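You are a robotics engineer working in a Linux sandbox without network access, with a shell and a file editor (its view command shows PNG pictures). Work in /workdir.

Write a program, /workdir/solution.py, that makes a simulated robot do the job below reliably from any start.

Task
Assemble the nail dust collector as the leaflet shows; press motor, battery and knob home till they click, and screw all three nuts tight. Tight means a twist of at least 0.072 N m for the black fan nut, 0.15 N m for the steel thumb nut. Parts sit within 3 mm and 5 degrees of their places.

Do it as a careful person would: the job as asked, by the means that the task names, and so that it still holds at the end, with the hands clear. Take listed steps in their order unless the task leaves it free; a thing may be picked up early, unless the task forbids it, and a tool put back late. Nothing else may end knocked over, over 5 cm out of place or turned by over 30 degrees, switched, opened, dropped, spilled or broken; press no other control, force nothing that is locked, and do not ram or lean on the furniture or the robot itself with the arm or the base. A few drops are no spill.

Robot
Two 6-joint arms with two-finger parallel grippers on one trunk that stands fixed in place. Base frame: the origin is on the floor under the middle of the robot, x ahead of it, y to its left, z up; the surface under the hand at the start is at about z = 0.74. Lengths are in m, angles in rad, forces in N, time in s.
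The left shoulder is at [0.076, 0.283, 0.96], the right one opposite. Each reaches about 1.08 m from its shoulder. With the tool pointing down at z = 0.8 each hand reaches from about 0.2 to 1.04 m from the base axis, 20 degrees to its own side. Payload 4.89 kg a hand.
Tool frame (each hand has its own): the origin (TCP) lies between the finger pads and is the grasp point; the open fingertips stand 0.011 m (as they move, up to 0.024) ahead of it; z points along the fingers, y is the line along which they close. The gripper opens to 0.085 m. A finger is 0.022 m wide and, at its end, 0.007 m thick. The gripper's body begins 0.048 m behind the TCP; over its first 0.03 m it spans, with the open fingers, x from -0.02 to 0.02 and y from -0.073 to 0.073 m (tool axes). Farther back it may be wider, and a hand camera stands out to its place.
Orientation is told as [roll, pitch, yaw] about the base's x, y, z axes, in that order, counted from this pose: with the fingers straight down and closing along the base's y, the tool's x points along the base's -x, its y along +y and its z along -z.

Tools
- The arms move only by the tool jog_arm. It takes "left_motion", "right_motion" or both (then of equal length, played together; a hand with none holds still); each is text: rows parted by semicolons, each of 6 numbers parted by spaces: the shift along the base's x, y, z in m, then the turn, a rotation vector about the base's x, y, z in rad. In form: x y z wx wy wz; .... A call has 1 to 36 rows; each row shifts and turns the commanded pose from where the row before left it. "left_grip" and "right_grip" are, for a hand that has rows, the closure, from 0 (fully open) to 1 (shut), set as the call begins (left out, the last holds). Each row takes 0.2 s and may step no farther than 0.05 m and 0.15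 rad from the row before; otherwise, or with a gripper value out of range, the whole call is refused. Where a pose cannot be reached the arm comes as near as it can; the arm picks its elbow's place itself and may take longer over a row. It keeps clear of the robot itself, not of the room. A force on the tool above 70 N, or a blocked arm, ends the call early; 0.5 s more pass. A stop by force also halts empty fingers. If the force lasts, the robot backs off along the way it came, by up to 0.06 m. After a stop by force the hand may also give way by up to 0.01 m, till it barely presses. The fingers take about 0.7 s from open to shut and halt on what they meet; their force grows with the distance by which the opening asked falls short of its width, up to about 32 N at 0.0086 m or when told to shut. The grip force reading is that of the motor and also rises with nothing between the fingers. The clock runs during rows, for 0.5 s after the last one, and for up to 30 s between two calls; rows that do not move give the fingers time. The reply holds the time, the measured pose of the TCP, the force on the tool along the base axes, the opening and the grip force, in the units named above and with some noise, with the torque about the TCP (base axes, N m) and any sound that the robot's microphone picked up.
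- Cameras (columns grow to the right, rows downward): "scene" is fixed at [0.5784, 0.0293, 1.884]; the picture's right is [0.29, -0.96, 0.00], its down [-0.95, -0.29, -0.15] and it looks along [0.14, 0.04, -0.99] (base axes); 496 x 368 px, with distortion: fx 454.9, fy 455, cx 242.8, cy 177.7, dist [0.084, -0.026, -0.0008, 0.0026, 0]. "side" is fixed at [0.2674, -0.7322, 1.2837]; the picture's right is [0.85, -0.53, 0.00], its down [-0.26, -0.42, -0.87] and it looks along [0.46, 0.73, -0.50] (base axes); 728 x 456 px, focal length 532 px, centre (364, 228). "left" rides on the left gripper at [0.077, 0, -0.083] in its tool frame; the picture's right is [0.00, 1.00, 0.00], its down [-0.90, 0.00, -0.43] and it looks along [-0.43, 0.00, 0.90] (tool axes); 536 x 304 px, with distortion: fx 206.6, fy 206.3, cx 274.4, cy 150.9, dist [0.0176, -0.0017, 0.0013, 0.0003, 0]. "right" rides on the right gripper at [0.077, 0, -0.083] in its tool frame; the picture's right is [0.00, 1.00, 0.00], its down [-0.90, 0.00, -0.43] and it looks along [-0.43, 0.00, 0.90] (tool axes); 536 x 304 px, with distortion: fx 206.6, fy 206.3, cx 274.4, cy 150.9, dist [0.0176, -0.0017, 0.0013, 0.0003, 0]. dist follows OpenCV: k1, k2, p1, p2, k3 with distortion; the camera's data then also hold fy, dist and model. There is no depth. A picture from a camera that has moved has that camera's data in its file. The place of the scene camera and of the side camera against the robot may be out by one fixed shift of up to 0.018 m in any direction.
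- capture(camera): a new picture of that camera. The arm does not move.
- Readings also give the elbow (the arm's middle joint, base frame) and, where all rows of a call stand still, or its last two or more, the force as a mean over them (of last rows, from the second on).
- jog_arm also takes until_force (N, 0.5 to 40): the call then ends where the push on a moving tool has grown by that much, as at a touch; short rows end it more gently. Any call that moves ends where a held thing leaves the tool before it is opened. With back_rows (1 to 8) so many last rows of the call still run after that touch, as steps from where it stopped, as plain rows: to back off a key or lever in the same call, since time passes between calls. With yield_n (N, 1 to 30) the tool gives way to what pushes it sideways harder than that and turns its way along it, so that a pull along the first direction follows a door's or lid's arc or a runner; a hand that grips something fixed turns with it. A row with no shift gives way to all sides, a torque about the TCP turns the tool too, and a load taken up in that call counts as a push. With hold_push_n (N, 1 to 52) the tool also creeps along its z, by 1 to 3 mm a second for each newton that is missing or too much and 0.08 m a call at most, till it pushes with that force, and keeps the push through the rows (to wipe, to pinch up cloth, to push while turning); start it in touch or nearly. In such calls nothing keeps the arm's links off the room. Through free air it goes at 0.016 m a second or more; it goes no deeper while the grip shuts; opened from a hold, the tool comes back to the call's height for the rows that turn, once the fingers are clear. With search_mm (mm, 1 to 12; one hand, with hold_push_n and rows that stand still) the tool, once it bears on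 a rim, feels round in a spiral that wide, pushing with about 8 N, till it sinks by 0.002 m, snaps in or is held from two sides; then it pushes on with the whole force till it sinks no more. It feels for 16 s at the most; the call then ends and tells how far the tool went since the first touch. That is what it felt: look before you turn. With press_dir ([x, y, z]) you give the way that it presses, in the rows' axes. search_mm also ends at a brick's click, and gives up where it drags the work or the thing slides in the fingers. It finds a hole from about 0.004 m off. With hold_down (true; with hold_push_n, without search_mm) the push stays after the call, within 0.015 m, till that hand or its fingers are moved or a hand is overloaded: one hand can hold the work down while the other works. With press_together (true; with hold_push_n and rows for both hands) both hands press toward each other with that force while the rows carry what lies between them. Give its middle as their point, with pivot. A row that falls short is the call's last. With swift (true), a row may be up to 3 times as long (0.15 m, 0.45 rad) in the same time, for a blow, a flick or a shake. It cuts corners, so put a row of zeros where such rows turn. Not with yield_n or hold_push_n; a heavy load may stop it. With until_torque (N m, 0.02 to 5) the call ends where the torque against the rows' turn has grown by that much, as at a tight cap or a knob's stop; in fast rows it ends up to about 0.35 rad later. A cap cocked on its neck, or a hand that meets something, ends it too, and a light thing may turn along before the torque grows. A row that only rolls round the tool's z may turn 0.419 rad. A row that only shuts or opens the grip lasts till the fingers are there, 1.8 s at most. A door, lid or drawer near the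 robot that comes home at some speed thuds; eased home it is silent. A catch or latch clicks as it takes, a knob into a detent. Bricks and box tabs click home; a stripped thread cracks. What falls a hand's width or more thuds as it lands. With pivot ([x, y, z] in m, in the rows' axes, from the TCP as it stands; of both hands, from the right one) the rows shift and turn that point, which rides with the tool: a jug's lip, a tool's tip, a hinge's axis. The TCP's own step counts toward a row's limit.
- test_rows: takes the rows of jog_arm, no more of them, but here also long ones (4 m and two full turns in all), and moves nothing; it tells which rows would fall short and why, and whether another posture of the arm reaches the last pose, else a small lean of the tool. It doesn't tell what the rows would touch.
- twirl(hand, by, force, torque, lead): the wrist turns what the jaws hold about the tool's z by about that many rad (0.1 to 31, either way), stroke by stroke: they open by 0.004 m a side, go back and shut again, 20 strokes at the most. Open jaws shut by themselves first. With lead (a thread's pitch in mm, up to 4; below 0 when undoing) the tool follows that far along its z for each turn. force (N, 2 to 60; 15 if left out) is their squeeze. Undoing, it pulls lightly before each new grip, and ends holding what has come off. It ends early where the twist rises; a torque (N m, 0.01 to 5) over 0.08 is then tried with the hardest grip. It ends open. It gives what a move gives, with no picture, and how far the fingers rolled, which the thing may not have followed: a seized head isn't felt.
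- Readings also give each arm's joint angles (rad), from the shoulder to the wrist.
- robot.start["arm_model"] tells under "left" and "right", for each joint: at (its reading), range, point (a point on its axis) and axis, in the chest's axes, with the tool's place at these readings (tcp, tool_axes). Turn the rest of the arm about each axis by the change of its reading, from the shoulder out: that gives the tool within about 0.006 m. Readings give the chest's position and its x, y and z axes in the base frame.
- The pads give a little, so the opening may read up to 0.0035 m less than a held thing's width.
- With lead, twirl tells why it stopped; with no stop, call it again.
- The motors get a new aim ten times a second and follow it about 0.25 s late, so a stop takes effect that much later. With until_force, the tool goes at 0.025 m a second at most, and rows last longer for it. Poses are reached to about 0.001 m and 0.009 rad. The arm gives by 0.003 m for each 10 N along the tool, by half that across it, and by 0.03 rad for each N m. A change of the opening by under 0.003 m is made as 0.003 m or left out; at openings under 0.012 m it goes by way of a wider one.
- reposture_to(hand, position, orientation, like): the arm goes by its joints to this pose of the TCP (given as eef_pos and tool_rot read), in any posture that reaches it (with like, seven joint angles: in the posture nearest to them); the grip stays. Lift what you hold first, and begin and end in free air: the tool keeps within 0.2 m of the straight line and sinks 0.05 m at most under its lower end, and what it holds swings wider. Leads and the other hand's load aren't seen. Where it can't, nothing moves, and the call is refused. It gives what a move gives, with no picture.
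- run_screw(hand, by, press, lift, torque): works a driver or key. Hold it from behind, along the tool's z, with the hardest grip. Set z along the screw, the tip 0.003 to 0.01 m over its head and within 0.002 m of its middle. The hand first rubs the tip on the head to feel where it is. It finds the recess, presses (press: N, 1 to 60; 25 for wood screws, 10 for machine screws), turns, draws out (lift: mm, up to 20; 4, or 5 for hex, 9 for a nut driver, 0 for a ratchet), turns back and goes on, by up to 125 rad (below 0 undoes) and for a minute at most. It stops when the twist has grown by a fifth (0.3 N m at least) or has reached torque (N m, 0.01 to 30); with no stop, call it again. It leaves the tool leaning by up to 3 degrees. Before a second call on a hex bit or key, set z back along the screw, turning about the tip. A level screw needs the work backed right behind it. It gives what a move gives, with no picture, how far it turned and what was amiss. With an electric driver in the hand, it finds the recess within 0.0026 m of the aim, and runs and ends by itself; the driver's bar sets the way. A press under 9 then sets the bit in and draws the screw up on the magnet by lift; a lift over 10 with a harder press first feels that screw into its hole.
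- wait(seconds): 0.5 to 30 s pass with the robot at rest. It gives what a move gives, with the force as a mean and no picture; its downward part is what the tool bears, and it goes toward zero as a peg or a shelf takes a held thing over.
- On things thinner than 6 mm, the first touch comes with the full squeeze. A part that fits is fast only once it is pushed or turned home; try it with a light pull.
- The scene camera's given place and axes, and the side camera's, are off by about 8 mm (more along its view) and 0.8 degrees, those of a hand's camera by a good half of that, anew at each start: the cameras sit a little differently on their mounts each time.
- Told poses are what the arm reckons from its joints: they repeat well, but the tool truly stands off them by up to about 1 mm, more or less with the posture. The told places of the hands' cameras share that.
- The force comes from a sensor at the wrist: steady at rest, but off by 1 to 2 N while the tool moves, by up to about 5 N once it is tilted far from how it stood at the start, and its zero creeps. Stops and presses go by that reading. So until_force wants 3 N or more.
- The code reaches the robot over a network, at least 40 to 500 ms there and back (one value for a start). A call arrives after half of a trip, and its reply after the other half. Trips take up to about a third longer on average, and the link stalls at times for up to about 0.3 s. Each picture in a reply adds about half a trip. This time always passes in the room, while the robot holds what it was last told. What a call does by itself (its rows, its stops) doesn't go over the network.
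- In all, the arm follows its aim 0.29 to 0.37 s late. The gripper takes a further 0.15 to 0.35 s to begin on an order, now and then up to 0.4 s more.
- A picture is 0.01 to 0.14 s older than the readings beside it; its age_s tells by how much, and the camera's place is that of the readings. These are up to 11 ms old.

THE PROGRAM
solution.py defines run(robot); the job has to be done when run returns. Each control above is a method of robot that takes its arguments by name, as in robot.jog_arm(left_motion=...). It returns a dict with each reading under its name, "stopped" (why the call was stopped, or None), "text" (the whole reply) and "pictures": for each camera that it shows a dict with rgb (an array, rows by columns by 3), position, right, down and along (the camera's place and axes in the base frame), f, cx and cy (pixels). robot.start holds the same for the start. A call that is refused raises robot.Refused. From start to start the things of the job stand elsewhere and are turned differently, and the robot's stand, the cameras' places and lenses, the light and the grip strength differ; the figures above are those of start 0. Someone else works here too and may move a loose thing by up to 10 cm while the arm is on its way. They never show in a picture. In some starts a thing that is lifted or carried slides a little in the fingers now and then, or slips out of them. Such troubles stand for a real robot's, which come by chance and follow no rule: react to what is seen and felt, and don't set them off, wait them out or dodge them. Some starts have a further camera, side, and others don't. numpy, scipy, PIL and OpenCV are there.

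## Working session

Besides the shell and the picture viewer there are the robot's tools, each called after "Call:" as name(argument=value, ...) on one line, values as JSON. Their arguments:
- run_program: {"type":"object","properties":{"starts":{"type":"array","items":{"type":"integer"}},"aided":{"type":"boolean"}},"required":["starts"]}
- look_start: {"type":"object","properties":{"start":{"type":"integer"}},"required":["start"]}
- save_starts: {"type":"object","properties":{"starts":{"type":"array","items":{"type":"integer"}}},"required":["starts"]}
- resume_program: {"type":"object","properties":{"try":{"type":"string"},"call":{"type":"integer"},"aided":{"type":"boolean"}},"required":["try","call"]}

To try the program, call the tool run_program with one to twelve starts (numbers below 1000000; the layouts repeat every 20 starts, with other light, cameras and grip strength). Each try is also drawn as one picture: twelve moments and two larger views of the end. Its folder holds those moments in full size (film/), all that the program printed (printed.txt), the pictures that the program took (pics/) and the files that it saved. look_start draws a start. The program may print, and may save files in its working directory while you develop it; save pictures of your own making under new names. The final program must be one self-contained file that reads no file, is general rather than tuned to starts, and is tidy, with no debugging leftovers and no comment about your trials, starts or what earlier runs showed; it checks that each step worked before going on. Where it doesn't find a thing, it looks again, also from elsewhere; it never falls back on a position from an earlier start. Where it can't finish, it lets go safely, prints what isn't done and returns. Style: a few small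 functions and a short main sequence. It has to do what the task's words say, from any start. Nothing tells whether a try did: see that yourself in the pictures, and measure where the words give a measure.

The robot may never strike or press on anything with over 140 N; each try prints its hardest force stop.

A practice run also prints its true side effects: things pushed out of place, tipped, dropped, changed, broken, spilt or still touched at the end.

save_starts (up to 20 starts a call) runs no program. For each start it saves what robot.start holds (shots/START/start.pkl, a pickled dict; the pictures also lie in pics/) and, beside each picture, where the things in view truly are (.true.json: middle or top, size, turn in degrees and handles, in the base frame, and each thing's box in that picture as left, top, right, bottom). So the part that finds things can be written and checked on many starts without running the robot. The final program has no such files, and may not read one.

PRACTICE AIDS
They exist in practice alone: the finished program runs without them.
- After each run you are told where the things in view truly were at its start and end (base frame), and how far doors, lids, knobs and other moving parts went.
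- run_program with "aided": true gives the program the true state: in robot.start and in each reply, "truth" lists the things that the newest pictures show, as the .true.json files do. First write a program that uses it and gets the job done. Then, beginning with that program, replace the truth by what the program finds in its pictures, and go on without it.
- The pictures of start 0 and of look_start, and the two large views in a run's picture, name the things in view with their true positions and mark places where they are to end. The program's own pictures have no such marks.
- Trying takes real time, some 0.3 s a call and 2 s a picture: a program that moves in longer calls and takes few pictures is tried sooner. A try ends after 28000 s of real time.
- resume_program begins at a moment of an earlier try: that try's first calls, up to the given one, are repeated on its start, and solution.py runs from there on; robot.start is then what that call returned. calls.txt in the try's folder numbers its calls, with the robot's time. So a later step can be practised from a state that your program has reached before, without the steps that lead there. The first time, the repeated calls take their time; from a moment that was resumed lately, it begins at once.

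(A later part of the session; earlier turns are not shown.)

Call:
run_program(starts=[2,10,11,16], aided=true)

```text
start 2: the program ran to its end; ended at 288 s after 145 calls; force stops 0; side effects: dust spinner is still touched; picture: runs/009_start2/film.png
truly, at the start (base frame, m): dust collector housing middle [0.606, -0.029, 0.79], turned -92.0 degrees; fan impeller middle [0.685, 0.214, 0.761], turned -90.0 degrees; pleated filter middle [0.668, 0.385, 0.76], turned 77.0 degrees; copper grille middle [0.663, -0.25, 0.764], turned -90.0 degrees; wrist pad middle [0.643, -0.423, 0.762], turned -157.0 degrees; fan motor middle [0.554, 0.373, 0.77], turned 135.0 degrees; black fan nut middle [0.606, 0.239, 0.755], turned 131.0 degrees; steel thumb nut middle [0.448, -0.237, 0.747], turned 0.0 degrees; steel thumb nut middle [0.456, -0.313, 0.747], turned 47.0 degrees; battery pack middle [0.393, -0.269, 0.762], turned 176.0 degrees; speed knob middle [0.546, 0.186, 0.756], turned -170.0 degrees; right dust collector parts board middle [0.623, -0.302, 0.744], turned -90.0 degrees; left dust collector parts board middle [0.623, 0.282, 0.744], turned -90.0 degrees; dust collector leaflet middle [0.863, -0.01, 0.873], turned -90.0 degrees
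truly, at the end (base frame, m): dust collector housing middle [0.606, -0.029, 0.79], turned -92.0 degrees; fan impeller middle [0.608, 0.013, 0.769], turned -90.0 degrees; pleated filter middle [0.668, 0.385, 0.76], turned 77.0 degrees; copper grille middle [0.663, -0.25, 0.764], turned -90.0 degrees; wrist pad middle [0.643, -0.423, 0.762], turned -157.0 degrees; fan motor middle [0.608, 0.013, 0.77], turned 88.0 degrees; black fan nut middle [0.608, 0.013, 0.789], turned -141.0 degrees; steel thumb nut middle [0.448, -0.237, 0.747], turned 0.0 degrees; steel thumb nut middle [0.456, -0.313, 0.747], turned 47.0 degrees; battery pack middle [0.393, -0.269, 0.762], turned 176.0 degrees; speed knob middle [0.546, 0.186, 0.756], turned -170.0 degrees; dust collector leaflet middle [0.863, -0.01, 0.873], turned -90.0 degrees; left dust collector parts board middle [0.623, 0.282, 0.744], turned -90.0 degrees; right dust collector parts board middle [0.623, -0.302, 0.744], turned -90.0 degrees
.7  0.2  2.1] T [-13. -28.   1.] w 19.5 | 
    regrip 149.8 [607.8  12.8 811.4] F [ 0.5 -1.1  0.5] T [ 6. -3.  0.] w 19.5 | 
  stroke 1 tot 9.9 154.5 [608.2  13.4 810.9] F [-0.2 -0.3  0. ] T [ 3. -7.  2.] w 19.5 | 
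    regrip 162.6 [608.   13.2 811.1] F [-1.2 -1.8  0.2] T [ 6. -5.  1.] w 20.1 | 
  stroke 2 tot 14.9 166.1 [608.   13.3 810.6] F [ 0.1 -0.2  0. ] T [ 2. -5.  1.] w 20.1 | 
    regrip 174.4 [607.9  13.2 811.2] F [-0.7 -0.7  0.4] T [ 9. -7. -3.] w 20.1 | 
  stroke 3 tot 19.9 179.9 [607.8  13.  810.8] F [-0.1 -0.6  0.1] T [5. 1. 2.] w 19.5 | 
    regrip 187.8 [608.3  13.  810.9] F [-1.4 -0.4  0.4] T [ -8. -14.  -1.] w 19.5 | 
  stroke 4 tot 24.9 192.3 [608.3  13.5 810.7] F [ 0.   0.3 -0.5] T [-5. -6.  0.] w 19.5 | 
    regrip 200.4 [607.8  13.  809.5] F [-0.7 -0.6  0.1] T [-2. -2.  0.] w 20.1 | 
  stroke 5 tot 29.9 204.3 [608.1  13.2 809. ] F [-0.5 -0.4  0.3] T [-1. -7.  0.] w 20.1 | 
    regrip 212.6 [608.4  12.9 809. ] F [-0.6 -1.9  0.3] T [-4. -7.  0.] w 20.1 | 
  stroke 6 tot 34.9 216.9 [608.3  13.5 808. ] F [-0.1  2.2  0.1] T [ -2. -24.   1.] w 20.1 | 
    regrip 225.2 [608.1  12.6 809. ] F [0.  0.9 0.3] T [  1. -11.   2.] w 19.5 | 
  stroke 7 tot 37.9 227.8 [607.8  13.4 808.5] F [-0.3 -0.3  0.9] T [-21.   2.  -2.] w 19.5 | stopped in row 10 (left hand): the torque grew by the amount asked; the commanded pose is now the measured one
curve [(1.49, 0.04, np.float64(0.0)), (1.41, 0.06, np.float64(0.3)), (1.33, 0.09, np.float64(0.0)), (1.25, 0.02, np.float64(0.3)), (1.18, 0.14, np.float64(-0.1)), (1.1, 0.17, np.float64(0.4)), (1.02, 0.15, np.float64(0.2)), (0.94, 0.2, np.float64(0.4)), (0.86, 0.22, np.float64(-0.1)), (0.78, 0.22, np.float64(0.2)), (0.7, 0.27, np.float64(0.4)), (0.62, 0.2, np.float64(0.2)), (0.54, 0.24, np.float64(0.0)), (0.46, 0.14, np.float64(0.6)), (0.38, 0.17, np.float64(0.1)), (0.3, 0.21, np.float64(0.4)), (0.22, 0.21, np.float64(0.7)), (0.14, 0.19, np.float64(-0.1)), (0.06, 0.11, np.float64(0.9)), (-0.02, 0.22, np.float64(0.4)), (-0.1, 0.28, np.float64(1.3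)), (-0.18, 0.2, np.float64(1.0)), (-0.26, 0.2, np.float64(0.1)), (-0.34, 0.17, np.float64(0.0)), (-0.42, 0.2, np.float64(0.0)), (-0.5, 0.25, np.float64(0.2)), (-0.58, 0.23, np.float64(0.7)), (-0.66, 0.18, np.float64(0.3)), (-0.74, 0.17, np.float64(0.4)), (-0.82, 0.14, np.float64(0.0)), (-0.9, 0.21, np.float64(1.3)), (-0.98, 0.33, np.float64(0.3)), (-1.06, 0.24, np.float64(0.4)), (-1.14, 0.19, np.float64(1.2)), (-1.22, 0.18, np.float64(0.2)), (-1.3, 0.25, np.float64(0.6))]

start 10: the program ran to its end; ended at 335 s after 168 calls; force stops 0; side effects: none; picture: runs/009_start10/film.png
truly, at the start (base frame, m): dust collector housing middle [0.629, -0.018, 0.79], turned -93.0 degrees; fan impeller middle [0.561, 0.232, 0.761], turned -20.0 degrees; pleated filter middle [0.745, 0.366, 0.76], turned 117.0 degrees; copper grille middle [0.663, -0.25, 0.764], turned -90.0 degrees; wrist pad middle [0.75, -0.405, 0.762], turned 24.0 degrees; fan motor middle [0.57, 0.347, 0.77], turned 37.0 degrees; black fan nut middle [0.623, 0.396, 0.755], turned 171.0 degrees; steel thumb nut middle [0.453, -0.456, 0.747], turned -171.0 degrees; steel thumb nut middle [0.547, -0.252, 0.754], turned -167.0 degrees; battery pack middle [0.431, -0.238, 0.762], turned 84.0 degrees; speed knob middle [0.627, 0.325, 0.756], turned 91.0 degrees; left dust collector parts board middle [0.623, 0.282, 0.744], turned -90.0 degrees; right dust collector parts board middle [0.623, -0.302, 0.744], turned -90.0 degrees
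truly, at the end (base frame, m): dust collector housing middle [0.629, -0.018, 0.79], turned -92.0 degrees; fan impeller middle [0.561, 0.232, 0.761], turned -20.0 degrees; pleated filter middle [0.745, 0.366, 0.76], turned 117.0 degrees; copper grille middle [0.63, 0.025, 0.826], turned -92.0 degrees; wrist pad middle [0.75, -0.405, 0.762], turned 24.0 degrees; fan motor middle [0.57, 0.347, 0.77], turned 37.0 degrees; black fan nut middle [0.623, 0.396, 0.755], turned 171.0 degrees; steel thumb nut middle [0.557, 0.027, 0.836], turned -53.0 degrees; steel thumb nut middle [0.703, 0.022, 0.84], turned 97.0 degrees; battery pack middle [0.431, -0.238, 0.762], turned 84.0 degrees; speed knob middle [0.627, 0.325, 0.756], turned 91.0 degrees; dust collector leaflet middle [0.88, -0.023, 0.873], turned -90.0 degrees; left dust collector parts board middle [0.623, 0.282, 0.744], turned -90.0 degrees; right dust collector parts board middle [0.623, -0.302, 0.744], turned -90.0 degrees
, 0.11, np.float64(-0.2)), (-0.89, 0.1, np.float64(0.8))]
  open 227.1 [556.8  26.9 855.4] F [ 0.3  0.  -0.2] T [ 1.  3. -1.] w 35.7 | 
thumb_nut seen [ 547.6 -252.2  746.9] y-168.7 t0.0 match 0.54
  down 242.0 [ 547.9 -252.4  773.6] F [ 0.2 -0.1  0.3] T [3. 2. 0.] w 40.3 | 
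  shut 244.2 [ 547.8 -252.4  773.6] F [-0.1 -0.2  0.5] T [ 3. -1.  0.] w 24.1 | 
  held0 16 [  0.9   0.5 -27.4] y-168.6 t1.3 expected [ -0.1   0.3 -26.7] y-168.7 t0.3 0.52
  lift 247.2 [ 547.7 -252.5  929.8] F [ 0.4  0.  -0.7] T [2. 5. 0.] w 24.1 | 
  held1 17 [ -0.5   0.3 -26. ] y-168.7 t1.6 0.71 housing [628.1 -18.3 739.2] y-92.4 t0.1 0.57
  descend (rel [-0.2  0.5  8.7]) 257.5 [703.7  21.5 864.5] F [-0.3 -0.1  0.8] T [0. 6. 1.] w 24.1 | stopped in row 6 (right hand): the force on the tool changed by as much as was asked; the commanded pose now lies on the row's line, as far along as the tool got
  press 4 {} (rel [-0.6  0.4  8.2]) 260.3 [703.3  21.4 864. ] F [-0.8 -0.4  3.1] T [2. 3. 2.] w 24.1 | 
  stroke 0 tot 4.9 263.6 [703.3  21.3 862.7] F [-2.6 -2.5 -0.6] T [-7.  9.  0.] w 24.1 | 
    regrip 271.4 [703.7  20.7 861.9] F [-0.8 -2.1  0.5] T [-2. 10. -2.] w 24.1 | 
  stroke 1 tot 9.9 277.6 [703.6  21.3 861.4] F [ 0.   0.1 -1.8] T [ 1.  0. -3.] w 24.1 | 
    regrip 286.1 [703.6  21.  861.2] F [-0.3 -1.3  0.5] T [-3.  7. -1.] w 23.5 | 
  stroke 2 tot 10.3 287.3 [703.5  21.  861.2] F [-0.2 -1.  -0.2] T [ 3.  3. -1.] w 23.5 | stopped in row 3 (right hand): the torque grew by the amount asked; the commanded pose is now the measured one
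  twirl {'by': 6, 'lead': 0.8, 'torque': 0.2} 306.7 [703.6  20.9 860.7] F [0.4 0.2 0.6] T [-1.  6.  0.] w 36.0 | fingers rolled: 6.004 / strokes: 3
.01, 0.06, 0.0]
right_grip_width: 0.036
right_finger_force: 0.0
right_joint angles: [0.429, 0.805, 0.0, 1.164, 1.972, 1.574, 1.216]
right_elbow: [0.3359, -0.2859, 1.2541]
chest position: [0.0, 0.0, 0.96]
chest axes: [[1.0, 0.0, 0.0], [0.0, 1.0, 0.0], [0.0, 0.0, 1.0]]
fingers rolled: 6.004
strokes: 3
curve [(1.48, 0.03, np.float64(0.1)), (1.46, 0.02, np.float64(0.0)), (1.45, 0.02, np.float64(0.3)), (1.42, 0.01, np.float64(-0.2)), (1.41, 0.01, np.float64(0.0)), (1.39, 0.02, np.float64(0.1)), (1.36, 0.02, np.float64(-0.2)), (1.34, 0.02, np.float64(-0.4)), (1.33, 0.03, np.float64(0.0)), (1.3, 0.02, np.float64(0.2)), (1.29, 0.02, np.float64(0.1)), (1.27, 0.01, np.float64(-0.1)), (1.24, 0.02, np.float64(-0.1)), (1.23, 0.0, np.float64(-0.3))]
  open 333.4 [702.9  20.8 860.5] F [0.5 0.4 0.2] T [-6.  6. -1.] w 36.0 |

start 11: the program ran to its end; ended at 267 s after 121 calls; force stops 0; side effects: none; picture: runs/009_start11/film.png
truly, at the start (base frame, m): dust collector housing middle [0.6, -0.03, 0.79], turned -88.0 degrees; fan impeller middle [0.691, 0.186, 0.761], turned 11.0 degrees; pleated filter middle [0.684, 0.404, 0.76], turned -41.0 degrees; copper grille middle [0.656, -0.243, 0.764], turned -89.0 degrees; wrist pad middle [0.643, -0.402, 0.762], turned 168.0 degrees; fan motor middle [0.547, 0.352, 0.77], turned -90.0 degrees; black fan nut middle [0.58, 0.243, 0.755], turned -134.0 degrees; steel thumb nut middle [0.501, -0.233, 0.754], turned -1.0 degrees; steel thumb nut middle [0.509, -0.432, 0.753], turned -89.0 degrees; battery pack middle [0.378, -0.267, 0.762], turned -3.0 degrees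; speed knob middle [0.571, 0.182, 0.756], turned 156.0 degrees; right dust collector parts board middle [0.617, -0.296, 0.744], turned -89.0 degrees; left dust collector parts board middle [0.622, 0.283, 0.744], turned -90.0 degrees
truly, at the end (base frame, m): dust collector housing middle [0.599, -0.031, 0.79], turned -87.0 degrees; fan impeller middle [0.597, 0.011, 0.769], turned 11.0 degrees; pleated filter middle [0.684, 0.404, 0.76], turned -41.0 degrees; copper grille middle [0.656, -0.243, 0.764], turned -89.0 degrees; wrist pad middle [0.643, -0.402, 0.762], turned 168.0 degrees; fan motor middle [0.597, 0.011, 0.77], turned -87.0 degrees; black fan nut middle [0.58, 0.243, 0.755], turned -134.0 degrees; steel thumb nut middle [0.501, -0.233, 0.754], turned -1.0 degrees; steel thumb nut middle [0.509, -0.432, 0.753], turned -89.0 degrees; battery pack middle [0.626, -0.102, 0.802], turned -88.0 degrees; speed knob middle [0.547, -0.105, 0.818], turned 156.0 degrees; right dust collector parts board middle [0.617, -0.296, 0.744], turned -89.0 degrees; dust collector leaflet middle [0.883, -0.025, 0.873], turned -89.0 degrees; left dust collector parts board middle [0.622, 0.283, 0.744], turned -90.0 degrees
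.8 [596.9  11.5 776.3] F [ 0.5  0.2 -1.4] T [-2.  6.  0.] w 46.0 | 
impeller seen [690.4 186.2 747.4] y11.2 t0.0 match 0.58
  down 186.8 [691.  185.8 784.2] F [ 0.8 -0.6 -1.6] T [ 9. 11.  2.] w 40.8 | 
  shut 189.2 [691.  185.8 784.4] F [ 0.8 -0.9 -1. ] T [14. 12.  2.] w 26.0 | 
  held0 24 [ -0.7  -0.1 -36.2] y11.0 t0.6 expected [ -0.6   0.4 -37. ] y11.0 t0.1 0.56
  lift 192.9 [690.  186.6 929.9] F [ 0.  -0.6 -1.8] T [8. 0. 0.] w 26.0 | 
  held1 25 [ -0.8  -0.  -36.3] y11.0 t0.8 0.51 housing [601.5 -29.9 738.8] y-87.4 t0.1 0.44
  descend (rel [-0.3  0.5 26.8]) 203.5 [599.   11.4 819.2] F [ 0.6 -0.6 -0.5] T [8. 8. 4.] w 26.0 | stopped in row 11 (left hand): the force on the tool changed by as much as was asked; the commanded pose now lies on the row's line, as far along as the tool got
  press 5 {'search_mm': 4} (rel [-2.5  0.7  0. ]) 210.3 [596.8  11.6 792.4] F [ 0.4 -0.5 -0.2] T [9. 7. 4.] w 26.0 | the left tool went since the first touch: [-0.002, 0.0002, -0.0269] / stopped in row 10 (left hand): it sank and bears again, or is held from two sides; the commanded pose is now the measured one
  open 212.6 [596.8  11.6 792.4] F [ 0.5 -0.6 -0.5] T [8. 6. 3.] w 34.4 | 
knob seen [570.9 183.1 746.7] y154.5 t0.0 match 0.55
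  down 229.9 [571.  183.  775.7] F [ 0.2 -0.2 -0.8] T [4. 4. 3.] w 42.4 | 
  shut 232.1 [571.  183.  775.6] F [ 0.  -0.4 -0.5] T [6. 0. 2.] w 25.6 | 
  held0 28 [  0.8  -0.3 -29.4] y154.4 t2.4 expected [ -0.1   0.1 -28.9] y154.4 t0.2 0.69
  lift 235.8 [571.2 183.1 930. ] F [ 0.3 -0.8 -1.7] T [10.  4.  0.] w 25.6 | 
  held1 29 [  0.7  -0.3 -29.4] y154.4 t2.0 0.68 housing [598.9 -30.8 738.9] y-87.4 t0.1 0.52
  descend (rel [ 0.1 -0.2 10.4]) 245.8 [ 549.1 -104.   847.9] F [ 0.5 -1.1  0.1] T [12. 12.  1.] w 25.6 | stopped in row 6 (left hand): the force on the tool changed by as much as was asked; the commanded pose now lies on the row's line, as far along as the tool got
  press 12 {'search_mm': 4} (rel [-1.2 -0.7  1.4]) 251.8 [ 547.8 -104.5  838.9] F [ 0.  -0.6  1.6] T [7. 4. 3.] w 25.6 | the left tool went since the first touch: [-0.0011, -0.0004, -0.009] / stopped in row 10 (left hand): it sank and bears again, or is held from two sides; the commanded pose is now the measured one
   HEARD 254.8 'snap'
  press 25 {} (rel [-1.3 -0.8 -0.2]) 254.8 [ 547.7 -104.6  837.3] F [-3.9  3.4 23.3] T [22. 18.  1.] w 25.6 | heard: snap
  open 257.5 [ 547.7 -104.5  837.3] F [ 0.5 -0.4 -0.5] T [4. 7. 3.] w 34.8 | 
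knob check 30 [ 1.6 -0.5 -2.9] y0.3 t1.6 0.53

start 16: the program ran to its end; ended at 246 s after 121 calls; force stops 0; side effects: none; picture: runs/009_start16/film.png
truly, at the start (base frame, m): dust collector housing middle [0.634, -0.026, 0.79], turned -95.0 degrees; fan impeller middle [0.675, 0.18, 0.761], turned 168.0 degrees; pleated filter middle [0.753, 0.387, 0.76], turned 98.0 degrees; copper grille middle [0.663, -0.25, 0.764], turned -90.0 degrees; wrist pad middle [0.694, -0.402, 0.762], turned -128.0 degrees; fan motor middle [0.539, 0.397, 0.77], turned -142.0 degrees; black fan nut middle [0.587, 0.302, 0.755], turned 105.0 degrees; steel thumb nut middle [0.542, -0.263, 0.754], turned -55.0 degrees; steel thumb nut middle [0.387, -0.457, 0.747], turned -32.0 degrees; battery pack middle [0.382, -0.252, 0.762], turned 169.0 degrees; speed knob middle [0.576, 0.186, 0.756], turned 24.0 degrees; right dust collector parts board middle [0.623, -0.302, 0.744], turned -90.0 degrees; left dust collector parts board middle [0.618, 0.285, 0.744], turned -92.0 degrees; dust collector leaflet middle [0.868, 0.044, 0.873], turned -89.0 degrees
truly, at the end (base frame, m): dust collector housing middle [0.631, -0.026, 0.79], turned -94.0 degrees; fan impeller middle [0.634, 0.015, 0.769], turned 168.0 degrees; pleated filter middle [0.753, 0.387, 0.76], turned 98.0 degrees; copper grille middle [0.663, -0.25, 0.764], turned -90.0 degrees; wrist pad middle [0.694, -0.402, 0.762], turned -128.0 degrees; fan motor middle [0.634, 0.015, 0.77], turned 175.0 degrees; black fan nut middle [0.587, 0.302, 0.755], turned 105.0 degrees; steel thumb nut middle [0.542, -0.263, 0.754], turned -55.0 degrees; steel thumb nut middle [0.387, -0.457,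 0.747], turned -32.0 degrees; battery pack middle [0.649, -0.1, 0.802], turned 85.0 degrees; speed knob middle [0.571, -0.094, 0.818], turned 24.0 degrees; right dust collector parts board middle [0.623, -0.302, 0.744], turned -90.0 degrees; dust collector leaflet middle [0.868, 0.044, 0.873], turned -89.0 degrees; left dust collector parts board middle [0.618, 0.285, 0.744], turned -92.0 degrees
 155.3 [634.7  15.4 775.1] F [0.1 0.2 0.4] T [-2.  1.  3.] w 46.0 | 
impeller seen [674.8 180.  748.4] y168.4 t0.0 match 0.54
  down 171.3 [674.9 179.6 785.1] F [-0.2  0.4  0.4] T [-4. -2.  4.] w 41.2 | 
  shut 173.4 [674.9 179.5 785.2] F [-0.1  0.3  0.6] T [-3.  0.  4.] w 26.0 | 
  held0 24 [ -0.6   0.3 -35.6] y168.1 t0.4 expected [ -0.1   0.5 -36.8] y168.6 t0.1 0.54
  lift 176.7 [674.5 179.7 930.3] F [ 0.4  0.7 -0.4] T [-10.   4.   0.] w 26.0 | 
  held1 25 [ -0.3   0.1 -36.5] y168.0 t1.5 0.53 housing [634.8 -26.6 740.3] y-94.4 t0.1 0.42
  descend (rel [ 0.5 -0.2 27.2]) 186.3 [638.2  13.2 820.5] F [ 0.6 -0.3  0.7] T [4. 6. 4.] w 26.0 | stopped in row 11 (left hand): the force on the tool changed by as much as was asked; the commanded pose now lies on the row's line, as far along as the tool got
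  press 5 {'search_mm': 4} (rel [-2.8  2.1  0.2]) 194.2 [634.9  15.5 793.5] F [0.6 0.  1.3] T [0. 4. 3.] w 26.0 | the left tool went since the first touch: [-0.0032, 0.0023, -0.027] / stopped in row 10 (left hand): it sank and bears again, or is held from two sides; the commanded pose is now the measured one
  open 196.1 [634.9  15.5 793.5] F [0.5 0.2 0.5] T [-1.  6.  4.] w 34.8 | 
knob seen [576.4 186.4 747.2] y25.2 t0.0 match 0.49
  down 212.8 [576.9 186.3 775.4] F [0.1 0.2 0.8] T [-2.  3.  2.] w 42.0 | 
  shut 214.8 [576.9 186.3 775.3] F [ 0.5 -0.2  0.4] T [ 5. 10.  2.] w 25.6 | 
  held0 28 [  0.1   0.3 -27.9] y25.4 t0.9 expected [ -0.5   0.2 -28.1] y25.4 t0.1 0.61
  lift 218.1 [576.6 186.3 929.7] F [ 0.6  0.1 -0.6] T [-1.  7.  1.] w 25.6 | 
  held1 29 [  0.7   0.4 -28.8] y25.3 t2.3 0.69 housing [631.4 -26.5 740.1] y-94.5 t0.1 0.47
  descend (rel [ 0.6 -0.1 10.3]) 227.3 [575.8 -93.2 848.4] F [ 0.  -0.2  0.8] T [4. 0. 4.] w 25.6 | stopped in row 7 (left hand): the force on the tool changed by as much as was asked; the commanded pose now lies on the row's line, as far along as the tool got
  press 12 {'search_mm': 4} (rel [-3.5 -0.6  0.3]) 232.8 [571.7 -93.7 838.4] F [-0.5 -0.2  2.2] T [-2.  2.  4.] w 25.6 | the left tool went since the first touch: [-0.0038, -0.0005, -0.0099] / stopped in row 10 (left hand): it sank and bears again, or is held from two sides; the commanded pose is now the measured one
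   HEARD 235.7 'snap'
  press 25 {} (rel [-3.1 -1.  -4.1]) 235.7 [572.1 -94.1 834. ] F [-4.4  4.4 25.7] T [16. 24.  7.] w 25.6 | heard: snap
  open 238.2 [572.1 -94.1 834. ] F [0.6 0.2 0. ] T [-5.  9.  3.] w 34.8 | 
knob check 30 [  1.    0.5 -11.3] y-0.1 t0.8 0.50
```

```bash
cd /workdir && ls && wc -l src/* dev/* && cat src/10_geometry.py src/20_vision.py
```

```text
__pycache__
dev
mk
pics
py
runs
shots
solution.py
src
start0
v
  125 src/10_geometry.py
  116 src/20_vision.py
   32 src/25_models.py
   98 src/30_hand.py
   45 dev/ba.py
   26 dev/base.py
   37 dev/dims.py
   32 dev/dims2.py
   24 dev/dims3.py
   40 dev/exp1.py
   60 dev/exp2.py
   82 dev/exp_common.py
   21 dev/fing.py
   30 dev/lib.py
   11 dev/montage.py
    1 dev/mount2.npy
    1 dev/mountL.npy
    2 dev/mountR.npy
    7 dev/off.py
    9 dev/sweep.py
   22 dev/t.py
    8 dev/tile.py
   27 dev/tri.py
   13 dev/truths.py
  869 total
import math
from dataclasses import dataclass

import cv2
import numpy as np
from scipy.spatial import ConvexHull
from scipy.spatial.transform import Rotation

MM = 0.001
X, Y, Z = np.eye(3)


# ---------------------------------------------------------------- geometry

def turn(vector):
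    return Rotation.from_rotvec(vector).as_matrix()


def turn_of(matrix):
    return Rotation.from_matrix(matrix).as_rotvec()


def unit(v):
    return v / (np.linalg.norm(v, axis=-1, keepdims=True) + 1e-12)


def wrap(angle, period=2 * math.pi):
    return (angle + period / 2) % period - period / 2


@dataclass
class Pose:
    p: np.ndarray
    R: np.ndarray

    def __call__(self, points):
        return np.asarray(points) @ self.R.T + self.p

    def __matmul__(self, other):
        return Pose(self(other.p), self.R @ other.R)

    def inverse(self):
        return Pose(-self.p @ self.R, self.R.T)

    def moved(self, shift):
        return Pose(self.p + shift, self.R)

    def turned(self, vector):
        return Pose(self.p, turn(vector) @ self.R)

    @property
    def yaw(self):
        return math.atan2(self.R[1, 0] - self.R[0, 1], self.R[0, 0] + self.R[1, 1])

    @property
    def tilt(self):
        return math.acos(np.clip(self.R[2, 2], -1, 1))


def upright(x, y, z, yaw=0.0):
    return Pose(np.array([x, y, z], float), turn(Z * yaw))


def disc(radius, x=0, y=0, sides=28):
    a = np.arange(sides) * 2 * math.pi / sides
    return np.c_[x + radius * np.cos(a), y + radius * np.sin(a)]


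def plate(length, width, x=0, y=0, corner=0, steps=5):
    """A rectangle's outline, its corners cut (steps=1) or rounded."""
    a = np.linspace(0, math.pi / 2, steps + 1 if corner else 1)
    q = np.c_[length / 2 + corner * (np.cos(a) - 1), width / 2 + corner * (np.sin(a) - 1)]
    return np.vstack([q, q[::-1] * [-1, 1], -q, q[::-1] * [1, -1]]) + [x, y]


def at(outline, z):
    return np.c_[outline, np.full(len(outline), z)] * MM


def prism(outline, low, high):
    return np.vstack([at(outline, low), at(outline, high)])


class Shape:
    """A thing's edges, from convex solids and flat marks; screens only hide edges."""

    def __init__(self, solids=(), marks=(), screens=(), spacing=1.5):
        edges, self.hulls = [], []
        for k, points in enumerate([*solids, *screens]):
            hull = ConvexHull(points)
            self.hulls.append(np.unique(hull.equations.round(7), axis=0))
            normals = hull.equations[:, :3]
            for i, j in np.argwhere(hull.neighbors > np.arange(len(normals))[:, None]):
                a, b = points[np.delete(hull.simplices[i], j)]
                n, m = normals[i], normals[hull.neighbors[i, j]]
                if k < len(solids) and n @ m < 0.9999:
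                    edges.append((a, b, n, m))
        for mark in marks:
            n = unit(np.cross(mark[1] - mark[0], mark[2] - mark[1]))
            edges += [(a, b, n, n) for a, b in zip(mark, np.roll(mark, -1, 0))]
        rows = []
        for a, b, n, m in edges:
            length = np.linalg.norm(b - a)
            count = max(1, round(length / (spacing * MM)))
            rows += [np.r_[a + (b - a) * (i + 0.5) / count, (b - a) / length, n, m, length / count]
                     for i in range(count)]
        self.points, self.tangents, self.n, self.m, self.lengths = np.hsplit(np.array(rows), [3, 6, 9, 12])
        crease = (self.n * self.m).sum(1)
        self.sharp = (crease < 0.8) | (crease > 0.9999)
        self.corners = np.vstack([*solids, *screens] or marks)

    def hides(self, points, eye, depth=0.4 * MM):
        rays, hidden = unit(eye - points), np.zeros(len(points), bool)
        for planes in self.hulls:
            slope = rays @ planes[:, :3].T
            t = -(points @ planes[:, :3].T + planes[:, 3]) / np.where(abs(slope) < 1e-9, 1e-9, slope)
            enter = np.where(slope <= -1e-9, t, 0).max(1).clip(0)
            hidden |= np.where(slope > -1e-9, t, 9).min(1) - enter > depth
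        return hidden

    def visible(self, eye):
        rays = unit(eye - self.points)
        front, other = (self.n * rays).sum(1) > 0.03, (self.m * rays).sum(1) > 0.03
        index = np.flatnonzero((front ^ other) | (front & self.sharp))
        return index[~self.hides(self.points[index] + rays[index] * 0.2 * MM, eye)]


# ---------------------------------------------------------------- pictures and fitting

class View:
    """One picture, with the pose of its camera corrected by the hand's mount."""

    def __init__(self, picture, eye=None, tool=None, opening=0.085):
        self.rgb = np.asarray(picture["rgb"], np.uint8)
        self.image = cv2.GaussianBlur(np.sqrt(self.rgb.astype(np.float32) + 6) * 16, (0, 0), 0.6)
        axes = np.c_[picture["right"], picture["down"], picture["along"]]
        self.told = Pose(np.array(picture["position"], float), Rotation.from_matrix(axes).as_matrix())
        self.f = np.array([picture["f"], picture.get("fy", picture["f"])])
        self.centre = np.array([picture["cx"], picture["cy"]])
        self.dist = np.array(picture.get("dist", np.zeros(5)), float)
        self.eye, self.tool, self.opening = eye, tool, opening
        self.free = np.ones(self.rgb.shape[:2], np.uint8)

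    @property
    def pose(self):
        return self.told @ self.eye.mount if self.eye else self.told

    def pixels(self, local):
        x, y = (local[:, :2] / local[:, 2:].clip(0.01)).clip(-2.2, 2.2).T
        k1, k2, p1, p2, k3 = self.dist
        r = x * x + y * y
        s = 1 + r * (k1 + r * (k2 + r * k3))
        return np.c_[x * s + 2 * p1 * x * y + p2 * (r + 2 * x * x),
                     y * s + 2 * p2 * x * y + p1 * (r + 2 * y * y)] * self.f + self.centre

    def project(self, points):
        return self.pixels(self.pose.inverse()(points))

    def sample(self, image, px, border=cv2.BORDER_REPLICATE):
        return cv2.remap(image, px.astype(np.float32), None, cv2.INTER_LINEAR, borderMode=border)

    def sees(self, px):
        return self.sample(self.free, px[None], cv2.BORDER_CONSTANT)[0] > 0


def edge_profiles(view, shape, pose, offsets):
    """The colour steps across each visible edge of the shape, and how those edges move."""
    camera = view.pose
    index = shape.visible(pose.inverse()(camera.p))
    relative = camera.inverse() @ pose
    local = relative(shape.points[index])
    px = view.pixels(local)
    along = view.pixels(local + shape.tangents[index] @ relative.R.T * shape.lengths[index]) - px
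    keep = view.sees(px) & (local[:, 2] > 0.03) if len(px) else np.zeros(0, bool)
    if not keep.any():
        return None
    local, px, along = local[keep], px[keep], along[keep]
    normal = unit(along[:, ::-1] * [1, -1])
    line = px[:, None] + normal[:, None] * offsets[:, None]
    step = sum(view.sample(view.image, line + (along * s + normal * 0.7)[:, None])
               - view.sample(view.image, line + (along * s - normal * 0.7)[:, None]) for s in (-0.3, 0.3))
    pull = np.c_[normal, -(normal * local[:, :2]).sum(1) / local[:, 2]] * view.f[0] / local[:, 2:]
    return np.linalg.norm(step, axis=2) / 3.5, np.linalg.norm(along, axis=1), local, pull


def edge_offsets(view, shape, pose, reach):
    offsets = np.arange(-reach, reach + 0.01, 0.5)
    found = edge_profiles(view, shape, pose, offsets)
    if found is None:
        return None
    steps, lengths, local, pull = found
    peaks = (steps[:, 1:-1] >= steps[:, :-2]) & (steps[:, 1:-1] > steps[:, 2:])
    merit = peaks * np.sqrt(steps[:, 1:-1]) * np.exp(-(offsets[1:-1] / reach) ** 2)
    rows, best = np.arange(len(steps)), merit.argmax(1) + 1
    a, b, c = steps[rows, best - 1], steps[rows, best], steps[rows, best + 1]
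    offset = offsets[best] + (0.25 * (a - c) / np.minimum(a - 2 * b + c, -1e-6)).clip(-0.3, 0.3)
    return offset, peaks.any(1) * b * b / (b * b + 30), lengths, local, pull


def edge_match(views, shape, pose):
    """The share of the shape's visible edges that the pictures bear out."""
    good = total = 0.0
    for view in views:
        found = edge_offsets(view, shape, pose, 2)
        if found:
            offset, strength, lengths = found[:3]
            good += (lengths * strength * np.exp(-(offset / 0.8) ** 2)).sum()
            total += lengths.sum()
    return good / (total + 10)


def fit(views, shape, pose, slack, reaches=(6, 4, 3, 2, 2, 2), eye=None):
    """Moves the pose, within about its slack, onto the pictured edges; with an eye, its mount too."""
    start = pose
    stiffness = 1 / np.r_[slack, [6 * MM] * 3, [0.012] * 3] ** 2
    for reach in reaches:
        A, b = [], []
        for view in views:
            found = edge_offsets(view, shape, pose, reach)
            if found:
                offset, strength, lengths, local, pull = found
                camera = view.pose
                world = pull @ camera.R.T
                A.append(np.c_[world, np.cross(camera(local) - pose.p, world),
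                               -pull * (view.eye is eye), -np.cross(local, pull) * (view.eye is eye)])
                b.append(np.c_[offset, strength * lengths])
        if not A:
            break
        count = 12 if eye else 6
        A, (offset, weight), prior = np.vstack(A)[:, :count], np.vstack(b).T, stiffness[:count]
        drift = np.r_[pose.p - start.p, turn_of(pose.R @ start.R.T)]
        if eye:
            drift = np.r_[drift, eye.mount.p, turn_of(eye.mount.R)]
        x = np.zeros(count)
        for _ in range(5):
            w = weight / (1 + ((offset - A @ x) / (0.22 * reach)) ** 2) ** 2
            x = np.linalg.solve(A.T @ (A * w[:, None]) + np.diag(prior), A.T @ (w * offset) - prior * drift)
        pose = pose.moved(x[:3]).turned(x[3:6])
        if eye:
            eye.mount = eye.mount @ Pose(x[6:9], turn(x[9:]))
    return pose
```

```bash
cd /workdir && cat src/25_models.py src/30_hand.py
```

```text
# ---------------------------------------------------------------- the kit (mm, z up from each foot)

WELL, BAY, DIAL, STUD_Y, DECK = (-42, 0), (72.4, 23.6), (72.1, -54.9), 73, 70

DECK_MARKS = [at(plate(224, 164, corner=10), DECK), at(plate(40.2, 60.2, *BAY), DECK)] + [
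    at(disc(1.2, DIAL[0] + 18 * math.cos(a), DIAL[1] + 18 * math.sin(a), 8), DECK)
    for a in np.radians([-30, 10, 50, 90, 130])]
WELL_MARKS = [at(plate(124.3, 124.3, *WELL), DECK)]
SOCKET_MARKS = [at(plate(47, 47, *WELL, 10.8, 1), 9), at(plate(38.3, 38.3, *WELL, 8.2, 1), 9)]
WELL_WALLS = [prism(plate(10, 130, WELL[0] + s * 62), 2, 61) for s in (-1, 1)] + [
    prism(plate(130, 10, WELL[0], s * 62), 2, 61) for s in (-1, 1)]
STUDS = [prism(disc(2.5, WELL[0], s * STUD_Y, 12), DECK, 99) for s in (-1, 1)]
HOUSING = Shape(STUDS, DECK_MARKS + WELL_MARKS + SOCKET_MARKS, WELL_WALLS, spacing=3)
BLADE = np.array([[25, 6.5, 11.8], [25, -6.5, 0], [51.7, -11, 0], [51.7, 11, 11.8]])
BLADES = [np.vstack([BLADE + [0, 0.6, -0.6], BLADE - [0, 0.6, -0.6]]) * MM @ turn(Z * k * math.pi / 4)
          for k in range(8)]
SHAPES = dict(
    motor=Shape([prism(plate(37.6, 37.6, corner=8, steps=1), 0, 16), prism(disc(2.5, sides=12), 18, 43)],
                [at(disc(11.7), 18)]),
    impeller=Shape([prism(disc(26), 0, 11), prism(disc(12.6), 11, 25.5), *BLADES],
                   [at(disc(2.6, sides=14), 25.5)], spacing=2.5),
    fan_nut=Shape([prism(disc(9.7), 1, 13.7)], [at(disc(2.9, sides=14), 13.7)]),
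    filter=Shape([prism(plate(124, 124), 0, 11.5), prism(plate(14, 40), 11.5, 23.5)],
                 [at(plate(49, 112, s * 31.5), 11.5) for s in (-1, 1)], spacing=3),
    grille=Shape([prism(plate(140, 164, corner=9), 0, 20), prism(plate(47, 14.5), 20, 33)],
                 [at(plate(126, 126), 20)] + [at(disc(2.8, 0, s * STUD_Y, 14), 20) for s in (-1, 1)], spacing=3),
    thumb_nut=Shape([prism(disc(11.6), 1, 12.8)], [at(disc(3, sides=14), 12.8)]),
    battery=Shape([prism(plate(38, 60), 0, 44)], [at(plate(27.6, 46), 44)], spacing=2),
    pad=Shape([np.vstack([prism(plate(55.5, 96, corner=12), 5, 23), at(plate(48, 88.5, corner=10), 29)])], spacing=2),
    knob=Shape([prism(disc(12.7), 0, 15.8)]))


# ---------------------------------------------------------------- the hands

DOWN = np.diag([-1.0, 1.0, -1.0])
CAMERA = Pose(np.array([0.07686, 0, -0.0831]),
              Rotation.from_matrix([[0, -0.9027, -0.4302], [1, 0, 0], [0, -0.4302, 0.9027]]).as_matrix())
OPEN = 0.0851
STILL = np.zeros(6)


def tip_reach(opening):
    """How far the fingertips stand ahead of the TCP."""
    return np.interp(opening / MM, [0, 25, 38, 48, 59, 72, 85], [24, 23.8, 22.7, 21.3, 19.1, 15.6, 10.9]) * MM


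def finger_solids(opening):
    w, tip = opening / MM / 2, tip_reach(opening) / MM
    for s in (-1, 1):
        yield prism(plate(22, 7, 0, s * (w + 3.5)), tip - 38, tip)
        yield np.vstack([at(plate(15, 6, 0, s * (w + 7)), tip - 6),
                         prism(plate(28, 22, 0, s * (w + 13)), tip - 58, tip - 38)])
        yield np.vstack([prism(plate(30, 14, 0, s * (w + 23)), tip - 52, tip - 44), at(plate(40, 52, 0, s * 48), -70)])


def facing(yaw, pitch=0.0):
    return turn(Z * yaw) @ turn(Y * pitch) @ DOWN


def heading(tool_R):
    return Pose(None, tool_R @ DOWN).yaw


class Hand:
    def __init__(self, robot, side):
        self.robot, self.side = robot, side
        self.sign = 1 if side == "left" else -1
        self.mount = Pose(np.zeros(3), np.eye(3))
        self.camera_offsets = []
        self.read(robot.start)
        self.aim = self.pose

    def read(self, reply):
        self.reply = reply
        rot = Rotation.from_euler("xyz", reply[self.side + "_tool_rot"]).as_matrix()
        self.pose = Pose(np.array(reply[self.side + "_eef_pos"], float), rot @ DOWN)
        self.opening = reply[self.side + "_grip_width"]
        self.force = np.array(reply[self.side + "_wrist_force"], float)

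    def jog(self, rows, opening=None, **options):
        """Plays the rows; tells whether they all ran."""
        if opening is not None:
            options[self.side + "_grip"] = float(np.clip(1 - opening / OPEN, 0, 1))
        options[self.side + "_motion"] = "; ".join(" ".join(f"{v:.5f}" for v in row) for row in rows)
        self.read(self.robot.jog_arm(**options))
        for row in rows:
            self.aim = self.aim.moved(row[:3]).turned(row[3:])
        trust = 1.0 if self.reply["stopped"] or "hold_push_n" in options else 0.4 * (not np.any(rows[-1]))
        self.aim = self.aim.moved(trust * (self.pose.p - self.aim.p)).turned(
            trust * turn_of(self.pose.R @ self.aim.R.T))
        return not self.reply["stopped"]

    def rows_along(self, goals, step):
        """Rows through the goals; the wrist turns by way of straight ahead, never past its end."""
        rows, here = [], self.aim
        for goal in goals:
            yaws = np.array([heading(here.R), heading(goal.R)])
            lean, last_lean = turn(-Z * yaws[0]) @ here.R, turn(-Z * yaws[1]) @ goal.R
            tip, shift = turn_of(last_lean @ lean.T), goal.p - here.p
            count = max(1, math.ceil(max(np.linalg.norm(shift) / step,
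                                         math.hypot(yaws[1] - yaws[0], np.linalg.norm(tip)) / 0.135)))
            Rs = [turn(Z * np.interp(t, [0, 1], yaws)) @ turn(tip * t) @ lean for t in np.linspace(0, 1, count + 1)]
            rows += [np.r_[shift / count, turn_of(b @ a.T)] for a, b in zip(Rs, Rs[1:])]
            here = goal
        return rows

    def go(self, *goals, step=0.04, opening=None, rest=1, **options):
        rows = self.rows_along(goals, step) + [STILL] * rest
        return all(self.jog(rows[i:i + 36], opening, **options) for i in range(0, len(rows), 36))

    def set_opening(self, opening):
        self.jog([STILL] * 4, opening)

    def look(self):
        view = View(self.robot.capture(camera=self.side)["pictures"][self.side], self, opening=self.opening)
        self.camera_offsets.append(view.told.p - self.pose(CAMERA.p))
        view.told = view.told.moved(-np.median(self.camera_offsets[-9:], axis=0))
        view.tool = view.told @ CAMERA.inverse()
        for solid in finger_solids(self.opening):
            outline = cv2.convexHull(view.project(view.tool(solid)).astype(np.int32))
            cv2.fillConvexPoly(view.free, outline, 0)
        view.free = cv2.erode(view.free, np.ones((5, 5), np.uint8), borderValue=0)
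        return view

    def look_at(self, point, distance, yaw=0.0, pitch=0.0):
        R = facing(yaw, pitch)
        self.go(Pose(point - R @ CAMERA(Z * distance), R))
        return self.look()
```

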